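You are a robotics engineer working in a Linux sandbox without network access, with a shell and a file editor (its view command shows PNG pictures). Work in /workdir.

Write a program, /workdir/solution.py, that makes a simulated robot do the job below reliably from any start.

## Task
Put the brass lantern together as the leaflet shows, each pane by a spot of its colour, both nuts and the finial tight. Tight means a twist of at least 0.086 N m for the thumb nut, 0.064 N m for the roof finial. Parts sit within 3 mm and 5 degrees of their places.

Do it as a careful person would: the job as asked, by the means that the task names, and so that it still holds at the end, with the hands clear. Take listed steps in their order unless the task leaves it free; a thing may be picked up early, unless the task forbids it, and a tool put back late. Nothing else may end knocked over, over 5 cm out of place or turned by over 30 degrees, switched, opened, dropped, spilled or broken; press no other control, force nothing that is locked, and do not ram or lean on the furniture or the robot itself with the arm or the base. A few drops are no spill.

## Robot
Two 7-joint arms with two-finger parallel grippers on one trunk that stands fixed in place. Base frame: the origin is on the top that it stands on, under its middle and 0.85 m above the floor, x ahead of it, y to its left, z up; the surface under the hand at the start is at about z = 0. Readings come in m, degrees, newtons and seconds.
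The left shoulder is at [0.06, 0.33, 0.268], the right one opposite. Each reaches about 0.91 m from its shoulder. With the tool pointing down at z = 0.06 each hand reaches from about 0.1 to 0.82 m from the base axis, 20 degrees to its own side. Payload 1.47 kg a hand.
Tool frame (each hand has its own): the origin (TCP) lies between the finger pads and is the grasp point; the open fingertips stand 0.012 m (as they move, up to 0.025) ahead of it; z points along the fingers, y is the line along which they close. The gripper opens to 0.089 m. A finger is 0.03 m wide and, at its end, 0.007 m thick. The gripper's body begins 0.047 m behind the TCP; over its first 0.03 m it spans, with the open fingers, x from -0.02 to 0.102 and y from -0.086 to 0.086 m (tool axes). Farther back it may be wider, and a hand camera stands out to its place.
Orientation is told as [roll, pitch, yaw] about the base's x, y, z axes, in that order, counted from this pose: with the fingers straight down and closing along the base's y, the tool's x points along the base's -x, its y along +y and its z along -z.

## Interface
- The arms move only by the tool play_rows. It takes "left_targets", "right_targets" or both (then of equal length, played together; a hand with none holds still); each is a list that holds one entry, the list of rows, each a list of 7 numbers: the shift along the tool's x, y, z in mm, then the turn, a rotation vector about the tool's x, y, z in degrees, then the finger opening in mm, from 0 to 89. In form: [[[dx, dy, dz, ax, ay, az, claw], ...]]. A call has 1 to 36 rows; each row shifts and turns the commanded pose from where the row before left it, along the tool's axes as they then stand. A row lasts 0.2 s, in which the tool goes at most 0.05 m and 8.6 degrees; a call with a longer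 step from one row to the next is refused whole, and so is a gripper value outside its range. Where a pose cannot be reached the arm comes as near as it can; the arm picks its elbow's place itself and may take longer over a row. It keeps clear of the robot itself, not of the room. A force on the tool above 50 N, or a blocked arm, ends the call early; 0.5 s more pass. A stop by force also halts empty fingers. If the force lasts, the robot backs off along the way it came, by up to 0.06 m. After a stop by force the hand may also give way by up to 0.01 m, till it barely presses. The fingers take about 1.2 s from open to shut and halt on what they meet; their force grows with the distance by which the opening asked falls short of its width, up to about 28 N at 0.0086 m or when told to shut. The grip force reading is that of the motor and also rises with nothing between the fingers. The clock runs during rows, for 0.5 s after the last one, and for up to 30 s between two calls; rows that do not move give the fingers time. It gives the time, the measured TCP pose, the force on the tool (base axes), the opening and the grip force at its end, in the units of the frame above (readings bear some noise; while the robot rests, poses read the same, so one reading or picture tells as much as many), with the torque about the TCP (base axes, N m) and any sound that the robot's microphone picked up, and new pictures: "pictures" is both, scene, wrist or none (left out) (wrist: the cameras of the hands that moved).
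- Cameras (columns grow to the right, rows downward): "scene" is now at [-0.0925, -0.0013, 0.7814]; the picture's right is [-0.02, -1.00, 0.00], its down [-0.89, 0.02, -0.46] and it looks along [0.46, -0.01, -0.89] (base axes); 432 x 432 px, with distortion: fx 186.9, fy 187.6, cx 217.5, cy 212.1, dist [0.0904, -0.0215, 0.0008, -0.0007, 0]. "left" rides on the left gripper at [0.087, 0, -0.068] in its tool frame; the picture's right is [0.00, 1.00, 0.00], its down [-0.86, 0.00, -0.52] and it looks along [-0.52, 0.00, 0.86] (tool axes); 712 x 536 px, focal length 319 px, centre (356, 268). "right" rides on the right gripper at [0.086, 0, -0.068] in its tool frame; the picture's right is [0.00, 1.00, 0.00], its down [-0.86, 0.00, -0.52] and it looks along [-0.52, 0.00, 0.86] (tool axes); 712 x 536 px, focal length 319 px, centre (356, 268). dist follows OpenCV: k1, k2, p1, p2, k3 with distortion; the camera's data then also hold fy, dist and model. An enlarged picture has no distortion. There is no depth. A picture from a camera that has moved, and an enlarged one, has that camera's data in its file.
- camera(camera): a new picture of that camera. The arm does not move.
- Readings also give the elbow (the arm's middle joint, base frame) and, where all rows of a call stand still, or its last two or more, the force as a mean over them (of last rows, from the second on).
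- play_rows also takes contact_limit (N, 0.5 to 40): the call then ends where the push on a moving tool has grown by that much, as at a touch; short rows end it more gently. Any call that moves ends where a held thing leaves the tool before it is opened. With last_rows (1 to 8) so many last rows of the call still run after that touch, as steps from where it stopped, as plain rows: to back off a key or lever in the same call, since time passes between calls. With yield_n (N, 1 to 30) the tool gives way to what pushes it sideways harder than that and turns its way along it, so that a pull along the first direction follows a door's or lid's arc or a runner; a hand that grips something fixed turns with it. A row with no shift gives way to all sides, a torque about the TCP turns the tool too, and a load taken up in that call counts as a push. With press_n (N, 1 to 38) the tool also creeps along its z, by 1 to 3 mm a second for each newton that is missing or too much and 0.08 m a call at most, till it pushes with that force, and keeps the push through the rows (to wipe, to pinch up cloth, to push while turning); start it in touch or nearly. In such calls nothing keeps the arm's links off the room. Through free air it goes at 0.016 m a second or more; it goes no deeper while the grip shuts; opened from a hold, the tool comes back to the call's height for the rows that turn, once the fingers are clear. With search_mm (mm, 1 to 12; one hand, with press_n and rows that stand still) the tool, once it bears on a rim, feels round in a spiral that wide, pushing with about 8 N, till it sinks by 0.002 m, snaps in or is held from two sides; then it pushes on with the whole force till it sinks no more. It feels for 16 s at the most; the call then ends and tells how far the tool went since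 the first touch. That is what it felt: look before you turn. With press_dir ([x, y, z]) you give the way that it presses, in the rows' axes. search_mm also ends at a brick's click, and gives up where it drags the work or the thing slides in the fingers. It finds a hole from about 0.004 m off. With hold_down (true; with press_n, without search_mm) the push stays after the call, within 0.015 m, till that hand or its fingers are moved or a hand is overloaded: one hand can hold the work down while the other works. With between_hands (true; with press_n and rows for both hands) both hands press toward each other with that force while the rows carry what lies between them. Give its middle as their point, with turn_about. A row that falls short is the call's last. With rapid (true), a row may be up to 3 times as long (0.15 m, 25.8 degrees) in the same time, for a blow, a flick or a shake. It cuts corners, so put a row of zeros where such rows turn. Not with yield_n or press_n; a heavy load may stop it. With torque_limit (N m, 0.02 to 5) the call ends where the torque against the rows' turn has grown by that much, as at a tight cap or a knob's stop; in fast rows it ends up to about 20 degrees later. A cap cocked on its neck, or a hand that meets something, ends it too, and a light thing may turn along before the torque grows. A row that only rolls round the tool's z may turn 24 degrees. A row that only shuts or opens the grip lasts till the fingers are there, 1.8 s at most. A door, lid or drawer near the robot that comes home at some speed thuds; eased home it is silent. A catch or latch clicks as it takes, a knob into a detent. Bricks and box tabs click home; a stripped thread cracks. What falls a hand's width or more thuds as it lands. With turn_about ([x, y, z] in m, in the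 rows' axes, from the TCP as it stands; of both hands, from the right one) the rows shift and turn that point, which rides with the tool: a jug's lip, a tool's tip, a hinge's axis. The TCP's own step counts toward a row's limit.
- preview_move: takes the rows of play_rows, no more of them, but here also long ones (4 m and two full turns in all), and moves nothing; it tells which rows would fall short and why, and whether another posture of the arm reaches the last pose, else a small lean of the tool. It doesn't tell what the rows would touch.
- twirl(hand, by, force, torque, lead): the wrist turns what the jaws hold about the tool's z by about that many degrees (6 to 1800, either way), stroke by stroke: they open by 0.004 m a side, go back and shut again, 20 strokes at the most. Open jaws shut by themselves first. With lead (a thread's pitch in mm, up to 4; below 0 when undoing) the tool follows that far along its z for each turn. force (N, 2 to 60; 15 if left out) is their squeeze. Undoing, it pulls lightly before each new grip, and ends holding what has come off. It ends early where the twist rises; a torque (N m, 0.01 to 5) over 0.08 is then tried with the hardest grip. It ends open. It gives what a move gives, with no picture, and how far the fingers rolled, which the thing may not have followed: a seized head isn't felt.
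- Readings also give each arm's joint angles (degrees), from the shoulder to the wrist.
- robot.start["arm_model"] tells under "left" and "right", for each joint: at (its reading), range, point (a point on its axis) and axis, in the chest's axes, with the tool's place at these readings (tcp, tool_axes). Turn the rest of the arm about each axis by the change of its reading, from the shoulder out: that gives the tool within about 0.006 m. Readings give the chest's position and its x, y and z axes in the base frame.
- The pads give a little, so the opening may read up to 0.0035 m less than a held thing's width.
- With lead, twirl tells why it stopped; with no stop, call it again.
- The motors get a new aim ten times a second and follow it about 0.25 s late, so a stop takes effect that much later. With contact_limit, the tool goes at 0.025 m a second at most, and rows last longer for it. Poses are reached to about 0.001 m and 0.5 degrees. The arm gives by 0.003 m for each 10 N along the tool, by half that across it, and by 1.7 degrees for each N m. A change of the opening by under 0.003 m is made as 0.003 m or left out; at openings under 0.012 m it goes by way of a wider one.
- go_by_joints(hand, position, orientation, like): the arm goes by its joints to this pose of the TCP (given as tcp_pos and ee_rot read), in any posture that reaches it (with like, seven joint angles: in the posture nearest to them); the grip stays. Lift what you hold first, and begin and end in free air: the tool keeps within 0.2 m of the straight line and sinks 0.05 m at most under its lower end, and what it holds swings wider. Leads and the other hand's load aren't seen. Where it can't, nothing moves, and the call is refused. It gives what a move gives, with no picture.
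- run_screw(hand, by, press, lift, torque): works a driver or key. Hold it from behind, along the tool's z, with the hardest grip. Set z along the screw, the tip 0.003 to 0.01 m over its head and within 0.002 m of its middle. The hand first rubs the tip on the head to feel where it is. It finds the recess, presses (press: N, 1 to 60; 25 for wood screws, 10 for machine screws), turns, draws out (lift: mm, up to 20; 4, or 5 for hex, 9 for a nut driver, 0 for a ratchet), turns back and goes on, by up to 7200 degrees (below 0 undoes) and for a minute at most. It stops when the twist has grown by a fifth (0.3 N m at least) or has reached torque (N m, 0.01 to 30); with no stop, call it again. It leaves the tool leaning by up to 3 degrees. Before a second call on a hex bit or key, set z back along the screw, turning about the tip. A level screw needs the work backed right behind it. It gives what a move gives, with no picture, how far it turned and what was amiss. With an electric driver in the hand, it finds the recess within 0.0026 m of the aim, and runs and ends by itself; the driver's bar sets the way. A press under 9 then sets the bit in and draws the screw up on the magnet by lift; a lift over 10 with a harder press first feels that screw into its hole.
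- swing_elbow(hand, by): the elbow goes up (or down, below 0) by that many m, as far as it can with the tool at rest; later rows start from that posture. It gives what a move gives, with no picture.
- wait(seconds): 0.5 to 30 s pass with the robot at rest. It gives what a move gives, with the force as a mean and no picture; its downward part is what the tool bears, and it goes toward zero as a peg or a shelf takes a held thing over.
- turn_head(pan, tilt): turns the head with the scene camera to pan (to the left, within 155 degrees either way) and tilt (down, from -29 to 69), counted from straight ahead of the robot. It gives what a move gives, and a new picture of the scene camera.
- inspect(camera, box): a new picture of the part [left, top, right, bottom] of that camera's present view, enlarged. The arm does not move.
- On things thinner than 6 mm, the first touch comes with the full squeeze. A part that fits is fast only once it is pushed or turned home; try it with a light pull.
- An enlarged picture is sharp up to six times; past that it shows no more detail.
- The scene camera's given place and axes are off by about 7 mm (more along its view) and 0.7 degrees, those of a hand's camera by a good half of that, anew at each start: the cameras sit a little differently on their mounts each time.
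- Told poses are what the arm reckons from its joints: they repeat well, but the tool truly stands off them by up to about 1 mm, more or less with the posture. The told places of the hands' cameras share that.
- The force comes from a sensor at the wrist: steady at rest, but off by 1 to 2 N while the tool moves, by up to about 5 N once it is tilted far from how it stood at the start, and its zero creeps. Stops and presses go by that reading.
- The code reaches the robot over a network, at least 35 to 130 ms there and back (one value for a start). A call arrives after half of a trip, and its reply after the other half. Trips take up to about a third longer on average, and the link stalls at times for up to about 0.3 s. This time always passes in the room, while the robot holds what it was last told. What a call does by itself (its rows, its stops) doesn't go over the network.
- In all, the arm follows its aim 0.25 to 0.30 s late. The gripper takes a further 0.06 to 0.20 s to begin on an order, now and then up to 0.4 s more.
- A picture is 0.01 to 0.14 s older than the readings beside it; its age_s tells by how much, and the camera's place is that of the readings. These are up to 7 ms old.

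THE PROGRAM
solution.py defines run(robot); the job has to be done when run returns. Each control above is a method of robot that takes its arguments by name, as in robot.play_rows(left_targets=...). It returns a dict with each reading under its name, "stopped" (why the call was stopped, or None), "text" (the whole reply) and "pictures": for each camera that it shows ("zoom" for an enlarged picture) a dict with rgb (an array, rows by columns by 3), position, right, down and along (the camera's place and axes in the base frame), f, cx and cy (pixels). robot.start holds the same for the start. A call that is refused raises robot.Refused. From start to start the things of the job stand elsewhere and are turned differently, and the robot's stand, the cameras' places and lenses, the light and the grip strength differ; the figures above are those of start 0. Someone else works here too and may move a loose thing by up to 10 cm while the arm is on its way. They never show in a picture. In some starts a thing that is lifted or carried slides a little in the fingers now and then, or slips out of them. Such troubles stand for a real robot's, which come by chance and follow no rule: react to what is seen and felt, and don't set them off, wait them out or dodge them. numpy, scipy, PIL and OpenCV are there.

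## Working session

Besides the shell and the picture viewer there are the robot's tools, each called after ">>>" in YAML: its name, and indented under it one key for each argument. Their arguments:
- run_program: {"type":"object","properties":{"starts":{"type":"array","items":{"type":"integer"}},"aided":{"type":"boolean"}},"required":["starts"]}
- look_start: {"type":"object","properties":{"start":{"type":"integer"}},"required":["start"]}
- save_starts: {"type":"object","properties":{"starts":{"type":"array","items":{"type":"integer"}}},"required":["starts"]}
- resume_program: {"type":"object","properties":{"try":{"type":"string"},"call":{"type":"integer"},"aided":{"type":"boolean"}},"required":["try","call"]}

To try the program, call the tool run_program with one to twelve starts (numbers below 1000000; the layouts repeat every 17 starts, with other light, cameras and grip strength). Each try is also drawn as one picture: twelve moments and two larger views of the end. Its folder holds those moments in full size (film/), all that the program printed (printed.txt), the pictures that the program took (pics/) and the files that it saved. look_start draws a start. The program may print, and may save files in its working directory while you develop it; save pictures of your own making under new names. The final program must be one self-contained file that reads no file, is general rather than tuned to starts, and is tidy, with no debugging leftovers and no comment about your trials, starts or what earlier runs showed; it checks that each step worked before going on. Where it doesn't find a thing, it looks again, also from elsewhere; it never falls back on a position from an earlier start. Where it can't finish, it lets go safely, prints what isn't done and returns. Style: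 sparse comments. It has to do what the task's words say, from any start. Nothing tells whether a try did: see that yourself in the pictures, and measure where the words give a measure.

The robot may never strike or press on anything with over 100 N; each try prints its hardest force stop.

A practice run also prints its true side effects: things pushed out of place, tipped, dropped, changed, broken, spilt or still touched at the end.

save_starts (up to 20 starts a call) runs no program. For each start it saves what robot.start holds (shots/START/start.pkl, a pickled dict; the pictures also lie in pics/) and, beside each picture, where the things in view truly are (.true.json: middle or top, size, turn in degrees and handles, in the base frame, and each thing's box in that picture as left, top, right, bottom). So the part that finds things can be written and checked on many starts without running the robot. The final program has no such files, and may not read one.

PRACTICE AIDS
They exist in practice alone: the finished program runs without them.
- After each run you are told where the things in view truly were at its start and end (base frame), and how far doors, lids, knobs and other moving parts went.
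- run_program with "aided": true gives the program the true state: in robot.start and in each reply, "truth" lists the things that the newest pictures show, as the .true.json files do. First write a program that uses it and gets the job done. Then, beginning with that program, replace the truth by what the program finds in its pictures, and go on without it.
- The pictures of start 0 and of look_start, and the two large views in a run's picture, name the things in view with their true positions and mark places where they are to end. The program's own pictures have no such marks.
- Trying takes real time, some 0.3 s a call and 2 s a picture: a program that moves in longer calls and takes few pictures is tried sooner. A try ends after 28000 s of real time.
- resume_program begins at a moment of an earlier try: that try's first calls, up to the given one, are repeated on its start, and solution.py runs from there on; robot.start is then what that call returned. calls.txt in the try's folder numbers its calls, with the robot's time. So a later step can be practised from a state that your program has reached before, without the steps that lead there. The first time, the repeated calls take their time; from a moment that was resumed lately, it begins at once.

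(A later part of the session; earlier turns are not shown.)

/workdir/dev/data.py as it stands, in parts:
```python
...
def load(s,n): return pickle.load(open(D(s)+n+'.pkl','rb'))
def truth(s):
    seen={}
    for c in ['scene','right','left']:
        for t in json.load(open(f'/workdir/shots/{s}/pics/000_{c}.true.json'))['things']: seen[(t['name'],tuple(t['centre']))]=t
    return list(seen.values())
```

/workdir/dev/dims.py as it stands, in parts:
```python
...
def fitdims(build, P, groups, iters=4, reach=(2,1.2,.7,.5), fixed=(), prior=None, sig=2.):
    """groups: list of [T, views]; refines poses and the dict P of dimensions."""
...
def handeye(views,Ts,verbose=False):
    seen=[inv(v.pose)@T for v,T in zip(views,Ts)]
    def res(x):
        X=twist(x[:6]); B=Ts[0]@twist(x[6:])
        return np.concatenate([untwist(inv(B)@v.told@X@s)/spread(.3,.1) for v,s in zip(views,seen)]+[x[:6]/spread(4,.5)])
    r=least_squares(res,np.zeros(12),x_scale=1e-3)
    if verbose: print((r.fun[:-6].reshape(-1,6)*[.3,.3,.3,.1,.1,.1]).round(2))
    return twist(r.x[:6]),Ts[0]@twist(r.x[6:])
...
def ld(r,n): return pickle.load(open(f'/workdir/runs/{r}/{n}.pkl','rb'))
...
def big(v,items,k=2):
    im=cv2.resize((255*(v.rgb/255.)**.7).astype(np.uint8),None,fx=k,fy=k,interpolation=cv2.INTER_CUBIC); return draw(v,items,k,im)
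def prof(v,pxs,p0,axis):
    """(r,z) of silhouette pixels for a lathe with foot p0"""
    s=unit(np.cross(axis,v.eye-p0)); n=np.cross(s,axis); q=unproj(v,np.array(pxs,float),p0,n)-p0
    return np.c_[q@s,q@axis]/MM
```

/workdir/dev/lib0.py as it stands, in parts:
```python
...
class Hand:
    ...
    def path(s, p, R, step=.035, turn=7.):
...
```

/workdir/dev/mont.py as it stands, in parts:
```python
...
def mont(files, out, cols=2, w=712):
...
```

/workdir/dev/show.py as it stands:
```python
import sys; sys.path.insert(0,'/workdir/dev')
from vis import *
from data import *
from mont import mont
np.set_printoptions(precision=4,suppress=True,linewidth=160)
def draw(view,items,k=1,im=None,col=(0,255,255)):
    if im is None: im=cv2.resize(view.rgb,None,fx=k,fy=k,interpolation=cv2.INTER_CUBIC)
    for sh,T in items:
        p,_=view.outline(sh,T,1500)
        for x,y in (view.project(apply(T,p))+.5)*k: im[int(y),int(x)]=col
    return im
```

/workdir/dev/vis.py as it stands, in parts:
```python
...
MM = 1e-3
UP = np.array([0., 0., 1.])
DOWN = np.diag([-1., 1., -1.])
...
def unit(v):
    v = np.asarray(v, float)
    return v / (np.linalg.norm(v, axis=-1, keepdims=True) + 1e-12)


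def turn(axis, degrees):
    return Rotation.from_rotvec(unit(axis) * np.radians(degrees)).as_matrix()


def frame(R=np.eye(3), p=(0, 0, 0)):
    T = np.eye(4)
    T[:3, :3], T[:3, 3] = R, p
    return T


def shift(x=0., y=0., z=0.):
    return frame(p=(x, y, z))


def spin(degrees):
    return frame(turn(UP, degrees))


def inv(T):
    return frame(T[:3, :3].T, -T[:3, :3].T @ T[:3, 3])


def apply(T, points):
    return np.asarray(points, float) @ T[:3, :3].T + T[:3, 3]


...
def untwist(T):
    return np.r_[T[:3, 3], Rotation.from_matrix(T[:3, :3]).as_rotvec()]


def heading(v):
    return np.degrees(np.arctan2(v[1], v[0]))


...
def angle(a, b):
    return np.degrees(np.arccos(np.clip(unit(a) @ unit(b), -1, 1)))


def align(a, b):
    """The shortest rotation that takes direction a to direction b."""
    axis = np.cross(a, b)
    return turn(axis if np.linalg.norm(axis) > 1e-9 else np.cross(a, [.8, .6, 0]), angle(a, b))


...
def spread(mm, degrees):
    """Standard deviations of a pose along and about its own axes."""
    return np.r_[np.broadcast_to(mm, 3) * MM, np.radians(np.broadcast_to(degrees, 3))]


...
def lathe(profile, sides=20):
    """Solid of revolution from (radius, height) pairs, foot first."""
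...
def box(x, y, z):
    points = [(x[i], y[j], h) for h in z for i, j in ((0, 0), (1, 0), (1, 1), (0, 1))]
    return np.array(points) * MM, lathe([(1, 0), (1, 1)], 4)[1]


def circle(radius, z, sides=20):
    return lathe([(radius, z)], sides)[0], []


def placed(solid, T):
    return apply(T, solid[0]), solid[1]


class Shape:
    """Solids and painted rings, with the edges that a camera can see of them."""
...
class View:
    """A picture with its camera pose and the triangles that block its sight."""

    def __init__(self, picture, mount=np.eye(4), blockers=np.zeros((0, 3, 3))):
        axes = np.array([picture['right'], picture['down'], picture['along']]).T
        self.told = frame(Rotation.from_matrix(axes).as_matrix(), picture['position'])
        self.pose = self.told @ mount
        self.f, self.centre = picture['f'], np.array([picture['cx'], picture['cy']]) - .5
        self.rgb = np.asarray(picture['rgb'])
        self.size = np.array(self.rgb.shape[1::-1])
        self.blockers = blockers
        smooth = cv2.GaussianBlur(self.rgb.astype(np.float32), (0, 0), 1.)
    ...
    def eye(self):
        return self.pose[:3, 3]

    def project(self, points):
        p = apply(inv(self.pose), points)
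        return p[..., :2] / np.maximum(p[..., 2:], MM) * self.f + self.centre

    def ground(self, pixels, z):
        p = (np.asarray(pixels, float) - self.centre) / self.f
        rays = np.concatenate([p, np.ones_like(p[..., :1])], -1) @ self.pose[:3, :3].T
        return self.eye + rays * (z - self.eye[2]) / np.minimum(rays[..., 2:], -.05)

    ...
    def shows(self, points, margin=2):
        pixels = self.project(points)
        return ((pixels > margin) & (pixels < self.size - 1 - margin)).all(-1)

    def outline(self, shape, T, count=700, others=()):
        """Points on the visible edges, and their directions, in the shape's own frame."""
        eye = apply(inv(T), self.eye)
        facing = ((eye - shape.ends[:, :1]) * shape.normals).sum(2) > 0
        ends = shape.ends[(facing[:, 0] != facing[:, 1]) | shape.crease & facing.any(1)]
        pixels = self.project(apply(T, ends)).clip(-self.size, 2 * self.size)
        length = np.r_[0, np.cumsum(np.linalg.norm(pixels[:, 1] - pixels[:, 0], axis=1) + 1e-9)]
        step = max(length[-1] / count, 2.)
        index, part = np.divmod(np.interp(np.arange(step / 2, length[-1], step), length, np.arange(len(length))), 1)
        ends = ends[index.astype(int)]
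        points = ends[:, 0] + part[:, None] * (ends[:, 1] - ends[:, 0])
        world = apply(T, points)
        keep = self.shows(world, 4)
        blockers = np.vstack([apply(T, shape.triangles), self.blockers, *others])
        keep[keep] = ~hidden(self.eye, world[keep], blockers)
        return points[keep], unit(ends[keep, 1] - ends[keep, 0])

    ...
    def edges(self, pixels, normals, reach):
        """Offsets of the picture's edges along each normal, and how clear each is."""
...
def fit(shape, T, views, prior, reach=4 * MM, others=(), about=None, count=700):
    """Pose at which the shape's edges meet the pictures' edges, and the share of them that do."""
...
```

View /workdir/pics/a.png

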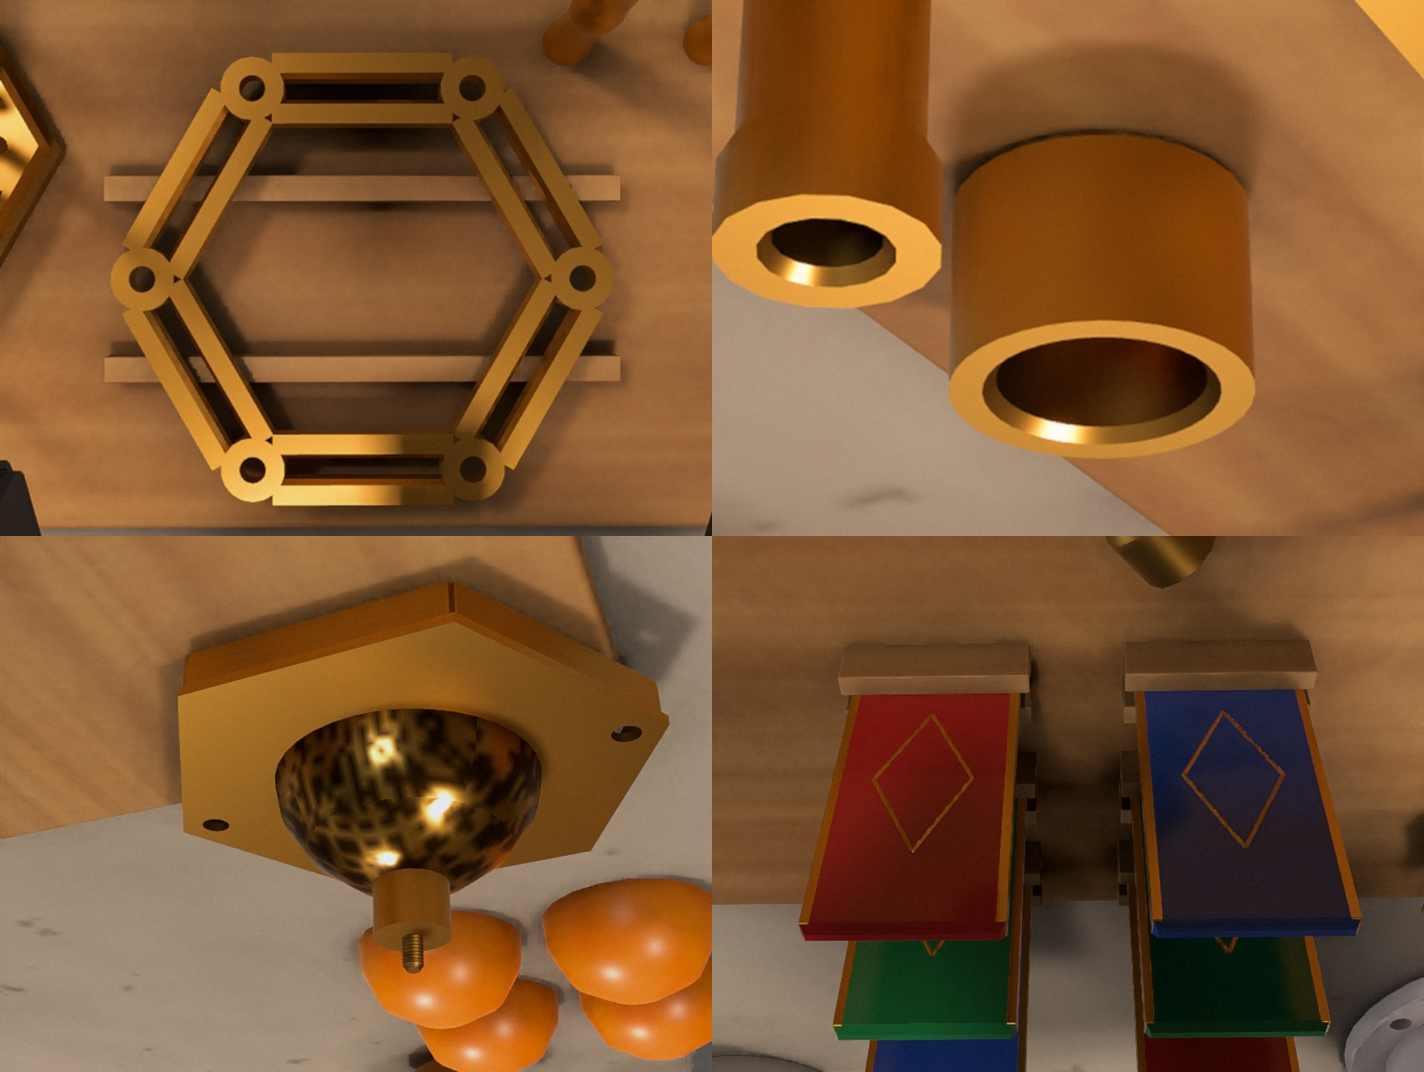

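```bash
cd /workdir
cat > /tmp/a.py <<'EOF'
import sys; sys.path.insert(0,'/workdir/dev')
from dims import *
X,T,X7,T7=pickle.load(open('/workdir/dev/cal008.pkl','rb'))
def zfix(X,dz):  # move the camera along the tool axis
    return X@frame(p=np.array([0,.516,-.857])*dz)
X=zfix(X,-.0008); X7=zfix(X7,.0034)
def V(r,X,n,k): return [View(ld(r,f'{n}{i}'),X) for i in k]
ims=[]
def job(name,build,P,T,vs,pr=spread(5,3),reach=6*MM,fixed=(),show=(0,)):
    T,s=fit(build(P),T,vs,pr,reach=reach)
    G=[[T,[v]] for v in vs]
    print(name,end=' '); sh=fitdims(build,P,G,iters=7,reach=(2,1.5,1,.7,.5,.4),prior=spread(.7,.3),fixed=fixed)
    print('   ',G[0][0][:3,3],G[0][0][:3,2],round(heading(G[0][0][:3,0]),1))
    for i in show: ims.append(big(vs[i],[(sh,G[i][0])],1))
def col(P): return Shape(lathe([(P['r'],0),(P['r'],P['a']),(P['w'],P['b']),(P['w'],37.5-P['c']),(P['m'],37.5),(P['w'],37.5+P['c']),(P['w'],75-P['b']),(P['r'],75-P['a']),(P['r'],75),(P['h'],75),(P['i'],75-P['d']),(P['i'],60)],16))
job('col',col,dict(r=7.5,a=6,w=6.7,b=9,c=6,m=7.5,h=4.6,i=3.6,d=1),shift(.257,.3,.012),V('008_start0',X,'col',(0,1,2)),spread(2,.5),3*MM,show=(2,))
def cup(P): return Shape(lathe([(17,0),(17,P['H']),(P['h'],P['H']),(P['i'],P['H']-P['d']),(P['i'],P['f'])],24))
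job('cup',cup,dict(H=24,h=13.3,i=11.7,d=1.6,f=4),shift(.212,.14,.012),V('008_start0',X,'cup',(0,1,2)),spread(2,.5),3*MM,show=(1,))
def can(P): return Shape(lathe([(P['r'],0),(P['r'],P['H'])],24),lathe([(.6,P['H']),(.6,P['w'])],6))
job('candle',can,dict(r=11,H=50,w=57),shift(.362,.338,.012),V('008_start0',X,'candle',(0,1,2)),spread(2,.5),3*MM,show=())
def crown(P):
    s=[]
    for k in range(6):
        s.append(placed(lathe([(P['h'],0),(P['r'],0),(P['r'],8),(P['h'],8),(P['h'],.1)],16),spin(60*k)@shift(P['R']*MM)))
        s+=[placed(box(x,(-l,l),(0,8)),spin(60*k+30)) for x,l in (((P['a'],P['b']),P['l']),((P['c'],P['d']),P['m']))]
    return Shape(*s)
job('crown',crown,dict(h=3.8,r=9.5,R=66,a=46.3,b=52.3,c=61.6,d=67.5,l=27,m=27),shift(.332,.19,.020)@spin(90),V('008_start0',X,'crown',(0,1,2)),show=())
def fin(P): return Shape(lathe([(P['i'],4),(P['i'],0),(P['r'],0),(P['r'],P['a']),(P['R'],P['b']),(P['R'],P['c']),(P['q'],P['d']),(P['t'],P['H'])],20))
vs=V('008_start7',X7,'finial',(0,1,2)); a,b=vs[0].ground(np.array([[268,375],[276,101]])*712/640,.0255)
print(prof(vs[0],np.array([[214,372],[216,298],[184,268],[186,195],[243,154],[266,101]])*712/640,a,unit(b-a)).round(1).tolist())
q=prof(vs[0],np.array([[214,372],[216,298],[184,268],[186,195],[243,154],[266,101]])*712/640,a,unit(b-a)); q=np.abs(q)
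job('finial',fin,dict(i=2.5,r=q[0,0],a=q[1,1],R=q[2,0],b=q[2,1],c=q[3,1],q=q[4,0],d=q[4,1],t=q[5,0],H=q[5,1]),frame(align(UP,unit(b-a)),a),vs,show=(1,))
def nut(P): return Shape(lathe([(P['i'],4),(P['i'],0),(P['r'],0),(P['r'],P['a']),(P['q'],P['b']),(P['t'],P['H'])],12))
vs=V('008_start7',X7,'nut',(0,1,2)); a,b=vs[0].ground(np.array([[502,170],[294,120]])*712/640,.022)
q=np.abs(prof(vs[0],np.array([[522,90],[392,60],[345,74],[298,104]])*712/640,a,unit(b-a))); print(q.round(1).tolist())
job('nut',nut,dict(i=3,r=q[0,0],a=q[1,1],q=q[2,0],b=q[2,1],t=q[3,0],H=q[3,1]),frame(align(UP,unit(b-a)),a),vs,show=(1,))
def roof(P):
    dome=[(P['D']*np.cos(t),P['h']+P['E']*np.sin(t)) for t in np.linspace(0,1.3,7)]
    return Shape(lathe([(P['S'],0),(P['S'],P['g'])],6),lathe([(P['R'],P['g']),(P['R'],P['h'])],6),lathe(dome,24),lathe([(P['n'],P['h']+P['E']*np.sqrt(1-(P['n']/P['D'])**2)),(P['n'],P['N'])],20),lathe([(P['s'],P['N']),(P['s'],P['H']-1),(1.5,P['H'])],10),
       *[placed(circle(P['o'],P['h']),shift(k*P['r']*MM)) for k in (1,-1)])
vs=V('008_start7',X7,'roof',(0,1,2,3)); a,b=vs[3].ground(np.array([[216,825-536],[627,733-536]]),.025); print(np.linalg.norm(a-b))
print(prof(vs[3],np.array([[276,785],[374,880],[374,930],[404,966],[413,973]])-[0,536],(a+b)/2-[0,0,.013],UP).round(1).tolist())
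job('roof',roof,dict(S=76,g=10,R=78,h=13,D=37,E=37,n=10,N=62,s=2.5,H=72,o=3.7,r=66),frame(turn(UP,heading(a-b)),(a+b)/2-[0,0,.013]),vs,show=(2,3))
mont(ims,'/workdir/pics/a.png',3,640)
EOF
time python3 /tmp/a.py
```

```text
col {'r': 7.35, 'a': 5.34, 'w': 6.17, 'b': 8.56, 'c': 8.03, 'm': 7.57, 'h': 4.28, 'i': 3.7, 'd': 0.47} [0.75 0.78 0.5 ]
    [0.2584 0.3019 0.0148] [-0.0249 -0.0181  0.9995] 0.1
cup {'H': 23.24, 'h': 13.26, 'i': 11.77, 'd': 1.62, 'f': 3.05} [0.77 0.78 0.86]
    [0.2126 0.1401 0.0142] [-0.0044  0.0031  1.    ] 0.0
candle {'r': 11.01, 'H': 49.24, 'w': 56.33} [0.88 0.75 0.74]
    [0.3619 0.339  0.0124] [-0.0009 -0.0069  1.    ] 0.0
crown {'h': 3.91, 'r': 9.54, 'R': 65.94, 'a': 46.54, 'b': 52.54, 'c': 61.65, 'd': 67.67, 'l': 26.93, 'm': 27.0} [0.7  0.64 0.67]
    [0.3311 0.1908 0.0204] [-0.0027 -0.0007  1.    ] 90.2
[[-8.9, 0.3], [-9.0, 12.5], [-14.4, 17.3], [-14.4, 29.4], [-5.2, 36.4], [-1.7, 45.3]]
finial {'i': 3.46, 'r': 8.91, 'a': 12.21, 'R': 14.37, 'b': 17.07, 'c': 28.2, 'q': 5.94, 'd': 35.04, 't': 1.8, 'H': 44.32} [0.8  0.77 0.75]
    [ 0.2194 -0.2904  0.0259] [-0.8506  0.5259 -0.0009] 58.3
[[10.1, 0.0], [10.0, 16.5], [7.0, 21.7], [2.0, 26.5]]
nut {'i': 3.0, 'r': 10.27, 'a': 16.46, 'q': 7.12, 'b': 21.19, 't': 1.93, 'H': 26.7} [0.67 0.74 0.74]
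    [ 0.376  -0.1117  0.017 ] [-0.2191 -0.9743  0.0529] -12.2
0.1337720534937833
[[40.1, 12.7], [10.5, 45.5], [10.7, 61.2], [2.4, 72.2], [-0.0, 74.3]]
roof {'S': 76.15, 'g': 11.3, 'R': 77.53, 'h': 14.19, 'D': 37.35, 'E': 35.31, 'n': 10.97, 'N': 63.89, 's': 2.87, 'H': 74.18, 'o': 4.09, 'r': 65.55} [0.75 0.68 0.49 0.63]
    [ 0.3438 -0.3381  0.0142] [-0.0007 -0.0052  1.    ] -176.5
real	0m19.065s
user	0m26.630s
sys	0m0.384s
```

View /workdir/pics/a.png

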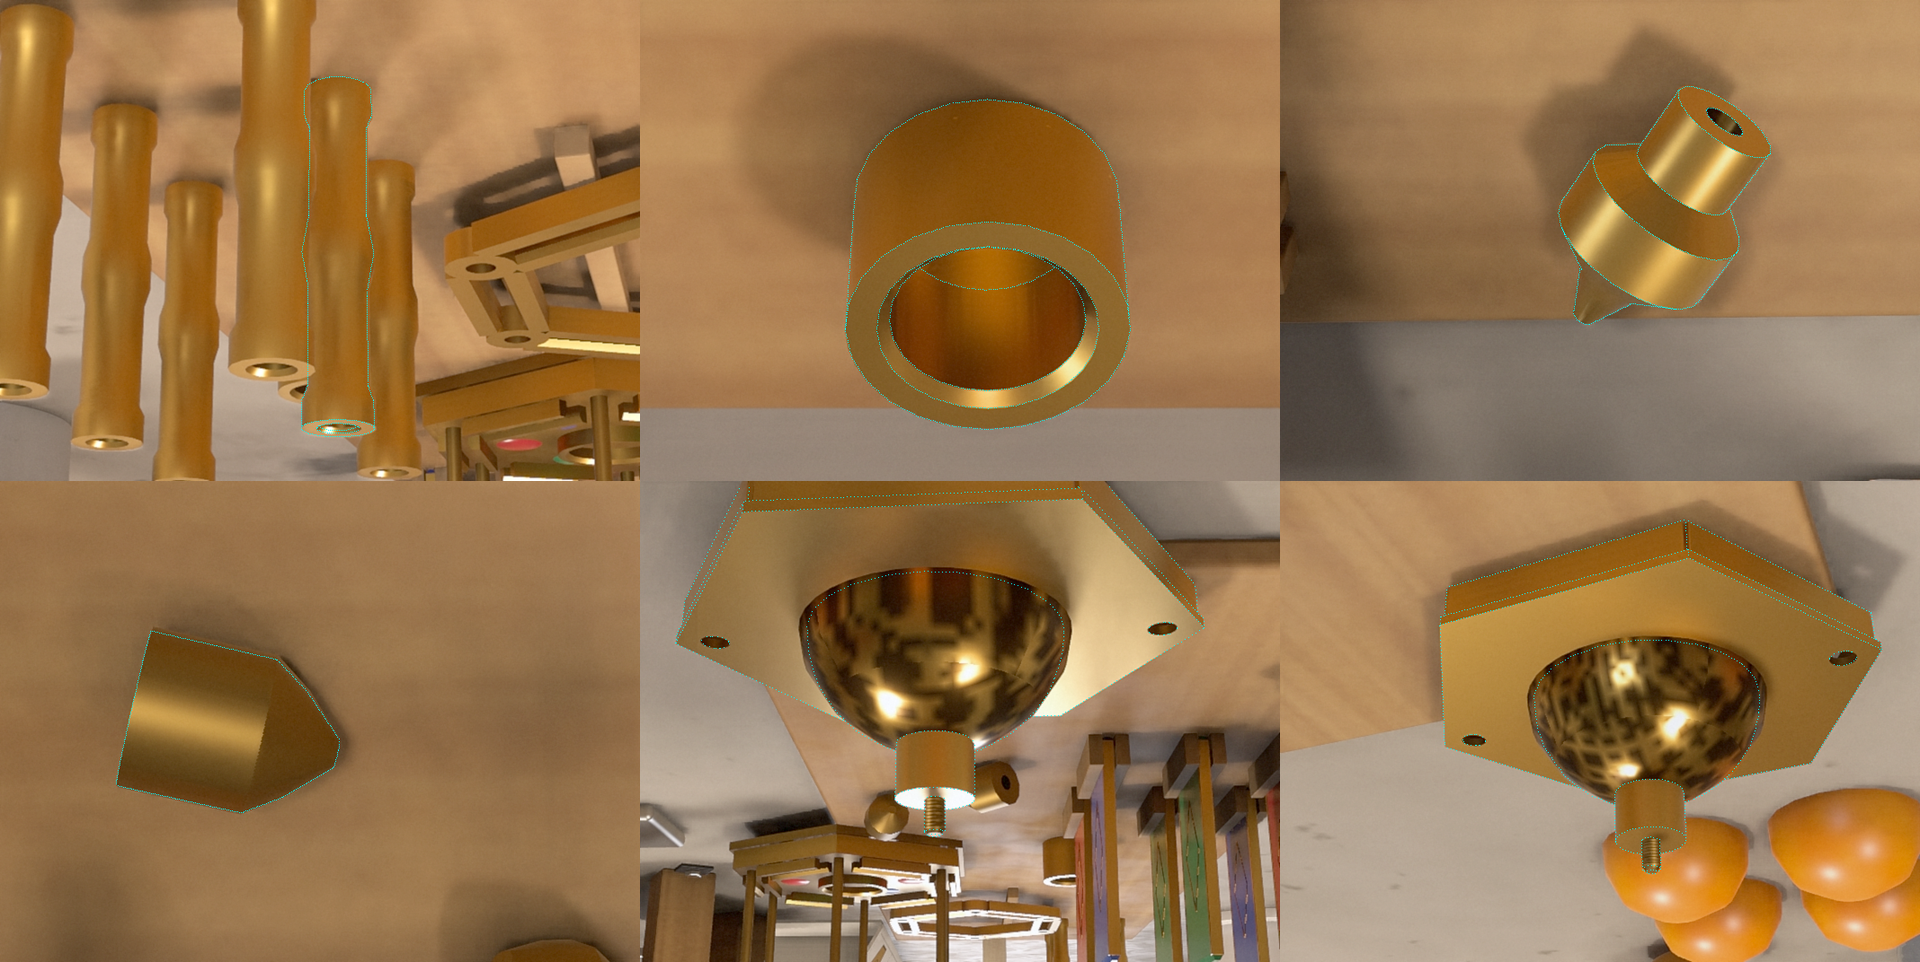

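```bash
cd /workdir
python3 - <<'EOF'
import re
s=open('/workdir/dev/vis.py').read()
s=s.replace('''    """A picture with its camera pose and the triangles that block its sight."""

    def __init__(self, picture, mount=np.eye(4), blockers=np.zeros((0, 3, 3))):''','''    """A picture with its camera pose and the (shape, pose) pairs that block its sight."""

    def __init__(self, picture, mount=np.eye(4), blockers=()):''')
s=s.replace("blockers = np.vstack([apply(T, shape.triangles), self.blockers, *others])","blockers = np.vstack([apply(P, s.triangles) for s, P in ((shape, T), *self.blockers, *others)])")
open('/workdir/dev/vis.py','w').write(s)
EOF
cat > dev/parts.py <<'EOF'
from vis import *

# ---------------------------------------------------------------- the kit

BOARD_TOP = 12 * MM
ROD_CIRCLE, PANE_CIRCLE, SPOT_CIRCLE = 66 * MM, 57.2 * MM, 37 * MM
FLOOR, CROWN_SEAT, ROOF_SEAT, ROD_TOP = 16 * MM, 91 * MM, 99 * MM, 126 * MM
ROOF_PLATE, NECK_TOP, STUD_TOP = 14.3 * MM, 64.3 * MM, 74.6 * MM
PITCH = 1.
COLOURS = ('red', 'green', 'blue')


def corner(k):
    return spin(60 * k) @ shift(ROD_CIRCLE)


def side(k):
    return spin(60 * k + 30)


def base_solids():
    solids = [lathe([(81, 0), (81, 4.8)], 6), lathe([(78.2, 4.8), (78.2, 16)], 6),
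              lathe([(22, 16), (22, 21.5), (19, 21.5), (17.8, 20.3), (17.8, 16.1)], 24)]
    for k in range(6):
        tip = [(2.85, 124.4), (2, 125.6)] if k % 3 == 0 else [(2.85, 100.5), (1, 103.9)]
        solids.append(placed(lathe([(2.85, 16), *tip], 10), corner(k)))
        solids += [placed(box(x, (-22.1, 22.1), (16, 21.7)), side(k)) for x in ((49.2, 53.4), (61.4, 65.4))]
        solids.append(placed(circle(8.85, 16), side(k) @ shift(SPOT_CIRCLE)))
    return solids


def crown_solids():
    boss = lathe([(3.9, 0), (9.5, 0), (9.5, 8), (3.9, 8), (3.9, .1)], 14)
    bars = [box(x, (-27, 27), (0, 8)) for x in ((46.5, 52.5), (61.7, 67.7))]
    return [placed(boss, corner(k)) for k in range(6)] + [placed(bar, side(k)) for k in range(6) for bar in bars]


def roof_solids():
    dome = [(38 * np.cos(t), 14.3 + 35.6 * np.sin(t)) for t in np.linspace(0, 1.28, 6)]
    return [lathe([(76.6, 0), (76.6, 11.3)], 6), lathe([(78, 11.3), (78, 14.3)], 6), lathe(dome, 24),
            lathe([(11, 48.4), (11, 64.3)]), lathe([(2.9, 64.3), (2.9, 73.4), (1.7, 74.6)], 10),
            *(placed(circle(4.1, 14.3), corner(k)) for k in (0, 3))]


def rests(elevations, step, sweep=360):
    """Orientations in which to look for a part: its axis at these elevations, turned about the vertical."""
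    return [turn(UP, yaw) @ turn([1, 0, 0], 90 - up) for up in elevations for yaw in range(0, sweep, step)]


class Kind:
    """A type of part. Round ones are gripped across `width` within the `band` of heights above their foot."""

    def __init__(self, name, solids, orientations, width, band, symmetry=0, reversible=False, paint='brass'):
        self.name, self.shape, self.orientations, self.paint = name, Shape(*solids), orientations, paint
        self.width, self.band = width * MM, np.array(band) * MM
        self.symmetry, self.reversible = symmetry, reversible
        self.height = solids[0][0][:, 2].max() if name == 'candle' else self.shape.points[:, 2].max()
        self.radius = np.linalg.norm(self.shape.points[:, :2], axis=1).max()
        self.middle = np.array([0, 0, self.height / 2])


ANY_WAY = [np.eye(3)] + rests([55], 45) + rests([0], 20) + rests([20, -20], 30)
BASE = Kind('base', base_solids(), rests([90], 10, 60), 44, (16, 21.5), 180)
ROOF = Kind('roof', roof_solids(), rests([90], 10, 60), 22, (49, 64.3), 180)
CROWN = Kind('crown', crown_solids(), rests([90], 6, 60), 21.2, (0, 8), 60, True)
CUP = Kind('cup', [lathe([(17, 0), (17, 24), (13.3, 24), (11.75, 22.4), (11.75, 3.5)], 24)],
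           ANY_WAY + rests([-55], 45) + [DOWN], 34, (0, 24))
CANDLE = Kind('candle', [lathe([(11, 0), (11, 50)], 24), lathe([(.6, 50), (.6, 57)], 6)], ANY_WAY, 22, (0, 50),
              paint='wax')
COLUMN = Kind('column', [lathe([(3.6, 8), (3.6, 1), (4.5, 0), (7.45, 0), (7.45, 5.5), (6.3, 8.6), (6.3, 29.5),
                                (7.5, 37.5), (6.3, 45.5), (6.3, 66.4), (7.45, 69.5), (7.45, 75), (4.5, 75),
                                (3.6, 74), (3.6, 67)], 16)],
              [np.eye(3)] + rests([0], 10, 180) + rests([20], 15), 15, (0, 75), reversible=True)
NUT = Kind('nut', [lathe([(3, 4), (3, 0), (10, 0), (10, 16), (7, 20.8), (1.9, 26)], 12)], ANY_WAY, 20, (0, 16))
FINIAL = Kind('finial', [lathe([(3.3, 4), (3.3, 0), (8.8, 0), (8.8, 12)]),
                         lathe([(8.8, 12), (14.2, 17), (14.2, 28), (5.8, 35)]), lathe([(5.8, 35), (1.8, 44)])],
              ANY_WAY, 28, (17, 28))
PANES = {colour: Kind(colour + ' pane', [box(x, (-2, 2), (0, 93)) for x in ((-19.8, 19.8), (-22, -19.8), (19.8, 22))],
                      rests([90, 0], 10, 180) + rests([60, 25], 15), 4, (0, 93), 180, True, colour)
         for colour in COLOURS}
KIT = [BASE, ROOF, CROWN, *PANES.values(), *PANES.values(), *[COLUMN] * 6, CUP, FINIAL, NUT, NUT, CANDLE]
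ROD_TIPS = Shape(*(placed(lathe([(2.85, 107), (2.85, 124.4), (2, 125.6)], 10), corner(k)) for k in (0, 3)))
ROOF_HOLES = Shape(*(placed(lathe([(4.1, 14.3), (4.1, 14.4)]), corner(k)) for k in (0, 3)))
EOF
cat > dev/find.py <<'EOF'
from parts import *

# ---------------------------------------------------------------- finding things

CELL = 1.5 * MM
AREA = np.array([[.03, -.66], [.57, .66]])
GRID = np.stack(np.meshgrid(*(np.arange(a, b, CELL) for a, b in AREA.T), indexing='ij'), -1)


def white_of(view):
    """Log colour of the grey counter, which makes up much of an overview."""
    log = np.log(view.rgb[::3, ::3].reshape(-1, 3) + 4.)
    log = log[(log[:, 1] > np.log(70)) & (log.max(1) < np.log(245))]
    warmth = log[:, 0] - log[:, 2]
    grey = log[np.abs(warmth - np.percentile(warmth, 25)) < .06]
    return np.median(grey - grey[:, 1:2], axis=0)


def paints(view, white):
    """Masks of the kit's materials, by colour ratios that shadows leave alone."""
    rgb = cv2.GaussianBlur(view.rgb.astype(np.float32), (0, 0), 1.)
    r, g, b = (np.log(rgb + 4) - white.astype(np.float32)).transpose(2, 0, 1)
    gold, warmth = g - b - .8 * (r - g), r - b
    masks = dict(brass=(gold > .4) & (r > g) & (r - g < .75), red=(r - g > .45) & (gold < -.2), green=g - r > .25,
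                 blue=(b - g > .2) & (b - r > .15), wood=(gold > .08) & (gold < .4) & (warmth > .4))
    wax = (warmth > .13) & (warmth < .45) & (gold > .02) & (gold < .25) & (rgb[..., 1] > 50)
    masks['wax'] = cv2.morphologyEx(wax.astype(np.uint8), cv2.MORPH_OPEN, np.ones((5, 5), np.uint8)) > 0
    masks['glare'] = rgb[..., 0] > 248
    return masks


def silhouette(canvas, shape, T, to_pixels):
    for points, faces in shape.solids:
        if faces:
            hull = cv2.convexHull((to_pixels(apply(T, points)) * 8).clip(-1e5, 1e5).round().astype(np.int32))
            cv2.fillConvexPoly(canvas, hull, 1, shift=3)
    return canvas


def from_above(view, image, z):
    """The image as it falls on the level z, with rows along x and columns along y."""
    at = view.project(np.dstack([GRID[::8, ::8], np.full(GRID[::8, ::8].shape[:2], z)]))
    rows, columns = np.nonzero(((at > -200) & (at < view.size + 200)).all(2))
    if len(rows) < 20:
        return np.zeros(GRID.shape[:2], np.float32)
    H = cv2.findHomography(np.c_[columns, rows] * 8., at[rows, columns])[0]
    return cv2.warpPerspective(image.astype(np.float32), H, GRID.shape[1::-1],
                               flags=cv2.INTER_LINEAR | cv2.WARP_INVERSE_MAP)


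class Board:
    """The wooden board; its frame has x across it and y along it."""

    def __init__(self, views):
        wood = np.max([from_above(view, view.masks['wood'], BOARD_TOP) for view in views], axis=0) > .5
        wood = cv2.morphologyEx(wood.astype(np.uint8), cv2.MORPH_OPEN, np.ones((7, 7), np.uint8))
        labels = cv2.connectedComponents(cv2.dilate(wood, np.ones((15, 15), np.uint8)))[1] * wood
        cells = GRID[labels == np.bincount(labels[labels > 0], minlength=1).argmax()]
        corners = cv2.boxPoints(cv2.minAreaRect(cells.astype(np.float32)))
        across = min(corners[1] - corners[0], corners[2] - corners[1], key=np.linalg.norm)
        R = turn(UP, heading(across * np.sign(across[0])))
        low, high = np.percentile(cells @ R[:2, :2], [.3, 99.7], axis=0)
        self.half = (high - low) / 2 + MM
        self.pose = frame(R, R @ np.r_[(low + high) / 2, 0])

    def inside(self, points):
        """How far points lie within the board's rim (below 0: beyond it)."""
        return (self.half - np.abs(apply(inv(self.pose), points)[..., :2])).min(-1)

    def level(self, points, margin=0.):
        return np.where(self.inside(points) > -margin, BOARD_TOP, 0.)

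    def rest(self, kind, R, xy):
        """Pose of a part that rests in orientation R with its middle over xy."""
        T = frame(R, np.r_[xy, 0] - R @ kind.middle)
        return shift(z=self.level(np.r_[xy, 0]) - apply(T, kind.shape.points)[:, 2].min()) @ T


def evidence(view, paint, known):
    """Per pixel: 1 where unexplained paint shows, -1 on bare ground, 0 where neither can be told."""
    masks = view.masks
    covered = np.zeros(view.rgb.shape[:2], np.uint8)
    for shape, T in (*view.blockers, *known):
        silhouette(covered, shape, T, view.project)
    covered = cv2.dilate(covered, np.ones((7, 7), np.uint8)) > 0
    other = masks['glare'] | masks['brass'] | masks['red'] | masks['green'] | masks['blue']
    return np.where(covered, 0, np.where(masks[paint], 1, np.where(other, 0, -1))).astype(np.float32)


def agreement(kind, T, views, known):
    """Share of a part's silhouette that shows its paint; None where too little of it can be seen."""
    painted = told = 0
    for view in views:
        if view.shows(apply(T, kind.middle)):
            seen = evidence(view, kind.paint, known)[
                silhouette(np.zeros(view.rgb.shape[:2], np.uint8), kind.shape, T, view.project) > 0]
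            painted, told = painted + (seen > 0).sum(), told + (seen != 0).sum()
    return painted / told if told > 60 else None


def candidates(kind, views, board, known, orientations, seeds=6):
    """Poses in which a part's silhouettes best cover the unexplained paint, best first."""
    z = BOARD_TOP + (.045 if kind.height > .07 and kind.radius < .05 else .012)
    maps = [from_above(view, evidence(view, kind.paint, known), z) for view in views]
    seen = np.sum([np.abs(m) for m in maps], axis=0)
    paint = np.sum([m.clip(0) for m in maps], axis=0) / np.maximum(seen, 1)
    paint *= board.inside(np.dstack([GRID, paint])) > -.16
    size = int(max(kind.radius, kind.height / 3) / CELL)
    heat = cv2.blur(paint, (2 * size, 2 * size))
    reach, span = 10 + size // 2, int(1.15 * np.linalg.norm(kind.shape.points - kind.middle, axis=1).max() / CELL) + 18
    maps = [np.pad(m, span + reach) for m in maps]
    found = []
    for _ in range(seeds):
        i, j = np.unravel_index(heat.argmax(), heat.shape)
        if heat[i, j] < .08:
            break
        cv2.circle(heat, (int(j), int(i)), size + 8, 0, -1)
        windows = [m[i:i + 2 * (span + reach) + 1, j:j + 2 * (span + reach) + 1] for m in maps]
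        windows = [(view, w) for view, w in zip(views, windows) if (w[span:-span, span:-span] > 0).any()]
        here = []
        for R in orientations:
            T = board.rest(kind, R, GRID[i, j])
            gain, area = np.zeros((2 * reach + 1, 2 * reach + 1), np.float32), 1
            for view, window in windows:
                def to_cells(points):
                    ground = view.eye + (points - view.eye) * (z - view.eye[2]) / (points[:, 2:] - view.eye[2])
                    return ((ground[:, :2] - GRID[i, j]) / CELL + span)[:, ::-1]
                body = silhouette(np.zeros((2 * span + 1,) * 2, np.float32), kind.shape, T, to_cells)
                halo = cv2.dilate(body, np.ones((9, 9), np.uint8)) - body
                x, y, w, h = cv2.boundingRect((halo + body).astype(np.uint8))
                part = window[y:y + h + 2 * reach, x:x + w + 2 * reach]
                gain += cv2.matchTemplate(np.dstack([part, -part.clip(0)]), np.dstack([body, halo])[y:y + h, x:x + w],
                                          cv2.TM_CCORR)
                area += body.sum()
            step = np.unravel_index(gain.argmax(), gain.shape)
            here.append((gain.max() / np.sqrt(area * max(len(windows), 1)), gain.max() / area,
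                         board.rest(kind, R, GRID[i, j] + (np.array(step) - reach) * CELL)))
        found += sorted(here, key=lambda h: -h[0])[:3]
    return [T for _, share, T in sorted(found, key=lambda h: -h[0]) if share > .25]


def variants(kind, T):
    """Poses whose silhouettes look much like that of T."""
    if kind in (CUP, CANDLE, NUT) and T[2, 2] < .7:
        return [T, T @ shift(z=kind.height) @ frame(DOWN)]
    return [T]


def score(shape, T, views, others=()):
    """Share of the shape's visible edges that the pictures bear out, and their length in those pictures."""
    hits = [np.zeros(0)]
    for view in views:
        points, directions = view.outline(shape, T, 2000, others)
        if len(points):
            offsets, clear = view.edges(*view.across(apply(T, points), directions @ T[:3, :3].T), 3)
            hits.append((clear * np.exp(-.5 * (offsets / 1.2) ** 2)).max(1))
    hits = np.concatenate(hits)
    return hits.sum() / max(len(hits), 1), len(hits)


def sixth(kind, T, views, others=()):
    """The base and the roof look alike every 60 degrees, but for the long rods and their holes."""
    marks = {BASE: ROD_TIPS, ROOF: ROOF_HOLES}.get(kind)
    if marks is None:
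        return T
    return max((T @ spin(a) for a in (0, 60, -60)), key=lambda P: score(marks, P, views, others)[0])


def refine(kind, T, views, others=(), reach=6 * MM):
    """Fit a loose part that may lie or lean in any way; returns its pose and the share of edges found."""
    views = [view for view in views if view.shows(apply(T, kind.middle), 0)]
    prior = spread(8, (15, 15, 5 if kind.symmetry else .5))
    T, share = fit(kind.shape, T, views, prior, reach, others, count=500 if kind.radius > .05 else 200)
    return sixth(kind, T, views, others), share


def find(kind, views, board, known, orientations=None):
    """The best-supported pose of one more part of this kind, or None."""
    best, best_share = None, .45
    seeds = 3 if kind.radius > .05 else 6
    for guess in candidates(kind, views, board, known, orientations or kind.orientations, seeds)[:6]:
        near = [(shape, T) for shape, T in known if np.linalg.norm((T - guess)[:2, 3]) < .13]
        for T in variants(kind, guess):
            T, share = refine(kind, T, views, near)
            if share > best_share and (agreement(kind, T, views, known) or 0) > .6:
                best, best_share = T, share
        if best_share > .7 and kind not in (CUP, NUT):
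            break
    find.share = best_share
    return best
EOF
cat > dev/t_find.py <<'EOF'
from dims import *
from find import *
import time
cv2.setNumThreads(1)
def views_of(s):
    vs={}
    t=truth(s)[0]; T0=shift(*t['centre'][:2],.012)@spin(t['yaw'])
    try: Xs=pickle.load(open(f'/tmp/X{s}.pkl','rb'))
    except Exception:
        Xs={}
        for h in ('left','right'):
            X=np.eye(4); T=T0
            if s==11: T=shift(.4195,-.003,.011)@frame(turn([0,1,0],8))@spin(t['yaw'])
            for it in range(2):
                v=[View(load(s,f'{h}_c{i}'),X) for i in range(4)]
                r=[fit(BASE.shape,T,[a],spread(5,2),reach=8*MM if it==0 else 2*MM) for a in v]
                X,T=handeye(v,[a for a,b in r])
            if s!=11: X=X@frame(p=np.array([0,.516,-.857])*(.012-T[2,3]))
            Xs[h]=X; print(s,h,(untwist(X)/spread(1,1)).round(2),(T[:3,3]-T0[:3,3]).round(4),[round(float(b),2) for a,b in r])
        pickle.dump(Xs,open(f'/tmp/X{s}.pkl','wb'))
    for h in ('left','right'):
        for n in ('wide','s0','s1'):
            v=View(load(s,f'{h}_{n}'),Xs[h])
            if n=='wide': white=white_of(v)
            v.masks=paints(v,white); vs[h,n]=v
    return vs
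if __name__=='__main__':
  for s in map(int,sys.argv[1:]):
    vs=views_of(s); t0=time.process_time()
    B=Board([vs['left','wide'],vs['right','wide']]); V=[v for k,v in vs.items() if k[1]!='wide']
    known=[]; out=[]; tr=truth(s)
    for k in KIT:
        T=None
        if k.height>.07 and k.radius<.05: T=find(k,V,B,known,[R for R in k.orientations if R[2,2]>.99])
        if T is None: T=find(k,V,B,known)
        if T is None: out.append(k.name+' MISSING'); continue
        known.append((k.shape,T)); c=apply(T,k.middle)
        e=[np.linalg.norm(c-t['centre']) for t in tr if k.name in t['name'] and not (k is CANDLE and 'cup' in t['name'])]
        if e and min(e)<.004 and find.share>.55 and k not in(CUP,CANDLE): continue
        out.append(f"{k.name} {'err %.1f'%(min(e)*1000) if e else c.round(3)} tilt {angle(T[:3,2],UP):.0f} sh {find.share:.2f}")
    print(s,'board',B.pose[:2,3].round(3),B.half.round(3),round(heading(B.pose[:3,0]),1),'%.0fs'%(time.process_time()-t0),' | '.join(out),flush=True)
    mont([draw(v,known) for v in V],f'/workdir/pics/f{s}.png',2,712)
EOF
cd dev && export OMP_NUM_THREADS=1 OPENBLAS_NUM_THREADS=1 && (python3 t_find.py 0 3 > /tmp/o1 2>&1 & python3 t_find.py 9 11 > /tmp/o2 2>&1; wait; cat /tmp/o1 /tmp/o2)
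```

```text
0 left [-1.97 -2.9  -1.11  0.13 -0.01  0.04] [-0.0003  0.0004  0.0009] [0.69, 0.66, 0.65, 0.71]
0 right [-1.28  4.25 -7.12  0.02 -0.1  -0.03] [-0.0005 -0.0001 -0.0081] [0.69, 0.71, 0.66, 0.65]
0 board [0.292 0.017] [0.121 0.367] 0.3 13s roof [ 0.38  -0.322  0.047] tilt 8 sh 0.68 | crown err 1.3 tilt 1 sh 0.45 | green pane MISSING | blue pane err 3.5 tilt 3 sh 0.52 | red pane MISSING | green pane MISSING | blue pane MISSING | column err 12.6 tilt 0 sh 0.73 | column MISSING | column MISSING | column MISSING | column MISSING | cup err 1.5 tilt 178 sh 0.53 | finial [ 0.145 -0.241  0.02 ] tilt 93 sh 0.57 | nut [ 0.365 -0.155  0.023] tilt 94 sh 0.55 | nut [0.4   0.008 0.026] tilt 72 sh 0.54 | candle MISSING
3 left [-1.66 -4.37 -3.89  0.05 -0.08 -0.01] [ 0.0002 -0.0002 -0.001 ] [0.74, 0.72, 0.73, 0.76]
3 right [-0.3   0.61 -7.59  0.11 -0.28 -0.14] [-0.0002 -0.     -0.0071] [0.78, 0.76, 0.74, 0.73]
3 board [0.293 0.065] [0.12  0.366] 0.0 11s roof [ 0.417 -0.253  0.046] tilt 7 sh 0.74 | green pane err 7.5 tilt 0 sh 0.61 | red pane MISSING | green pane err 5.1 tilt 0 sh 0.53 | blue pane MISSING | column MISSING | column MISSING | column MISSING | column MISSING | column MISSING | cup MISSING | finial [ 0.21  -0.204  0.026] tilt 91 sh 0.65 | nut [ 0.401 -0.039  0.024] tilt 87 sh 0.80 | nut [ 0.461 -0.077  0.012] tilt 53 sh 0.59 | candle MISSING
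9 left [-2.37  1.   -3.32  0.07  0.43  0.3 ] [ 0.0007  0.0009 -0.0032] [0.72, 0.7, 0.73, 0.72]
9 right [-3.34 -1.79 -4.43 -0.39 -0.21 -0.06] [ 0.0001  0.0004 -0.0028] [0.68, 0.69, 0.67, 0.67]
9 board [0.293 0.017] [0.119 0.367] -0.2 13s roof [ 0.408 -0.333  0.044] tilt 7 sh 0.74 | red pane err 5.5 tilt 1 sh 0.63 | green pane MISSING | blue pane err 6.8 tilt 1 sh 0.57 | red pane MISSING | green pane MISSING | blue pane MISSING | column MISSING | column MISSING | column MISSING | column MISSING | column MISSING | cup MISSING | finial [ 0.212 -0.35   0.022] tilt 91 sh 0.59 | nut [ 0.334 -0.036  0.019] tilt 86 sh 0.80 | nut [ 0.309 -0.183  0.022] tilt 88 sh 0.72 | candle MISSING
11 left [ 1.8  -2.46 -1.28  0.3  -0.04 -0.04] [-0.0082  0.0011  0.0046] [0.72, 0.75, 0.71, 0.74]
11 right [-1.42 -4.73 -2.7   0.02 -0.    0.  ] [-0.0082 -0.     -0.0037] [0.7, 0.7, 0.67, 0.7]
11 board [0.293 0.018] [0.12  0.367] 0.0 20s base MISSING | roof [ 0.321 -0.329  0.048] tilt 0 sh 0.70 | crown MISSING | green pane MISSING | blue pane err 4.1 tilt 1 sh 0.49 | red pane MISSING | green pane MISSING | blue pane MISSING | column MISSING | column MISSING | column MISSING | column MISSING | column MISSING | column MISSING | cup MISSING | finial MISSING | nut MISSING | nut MISSING | candle MISSING
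```

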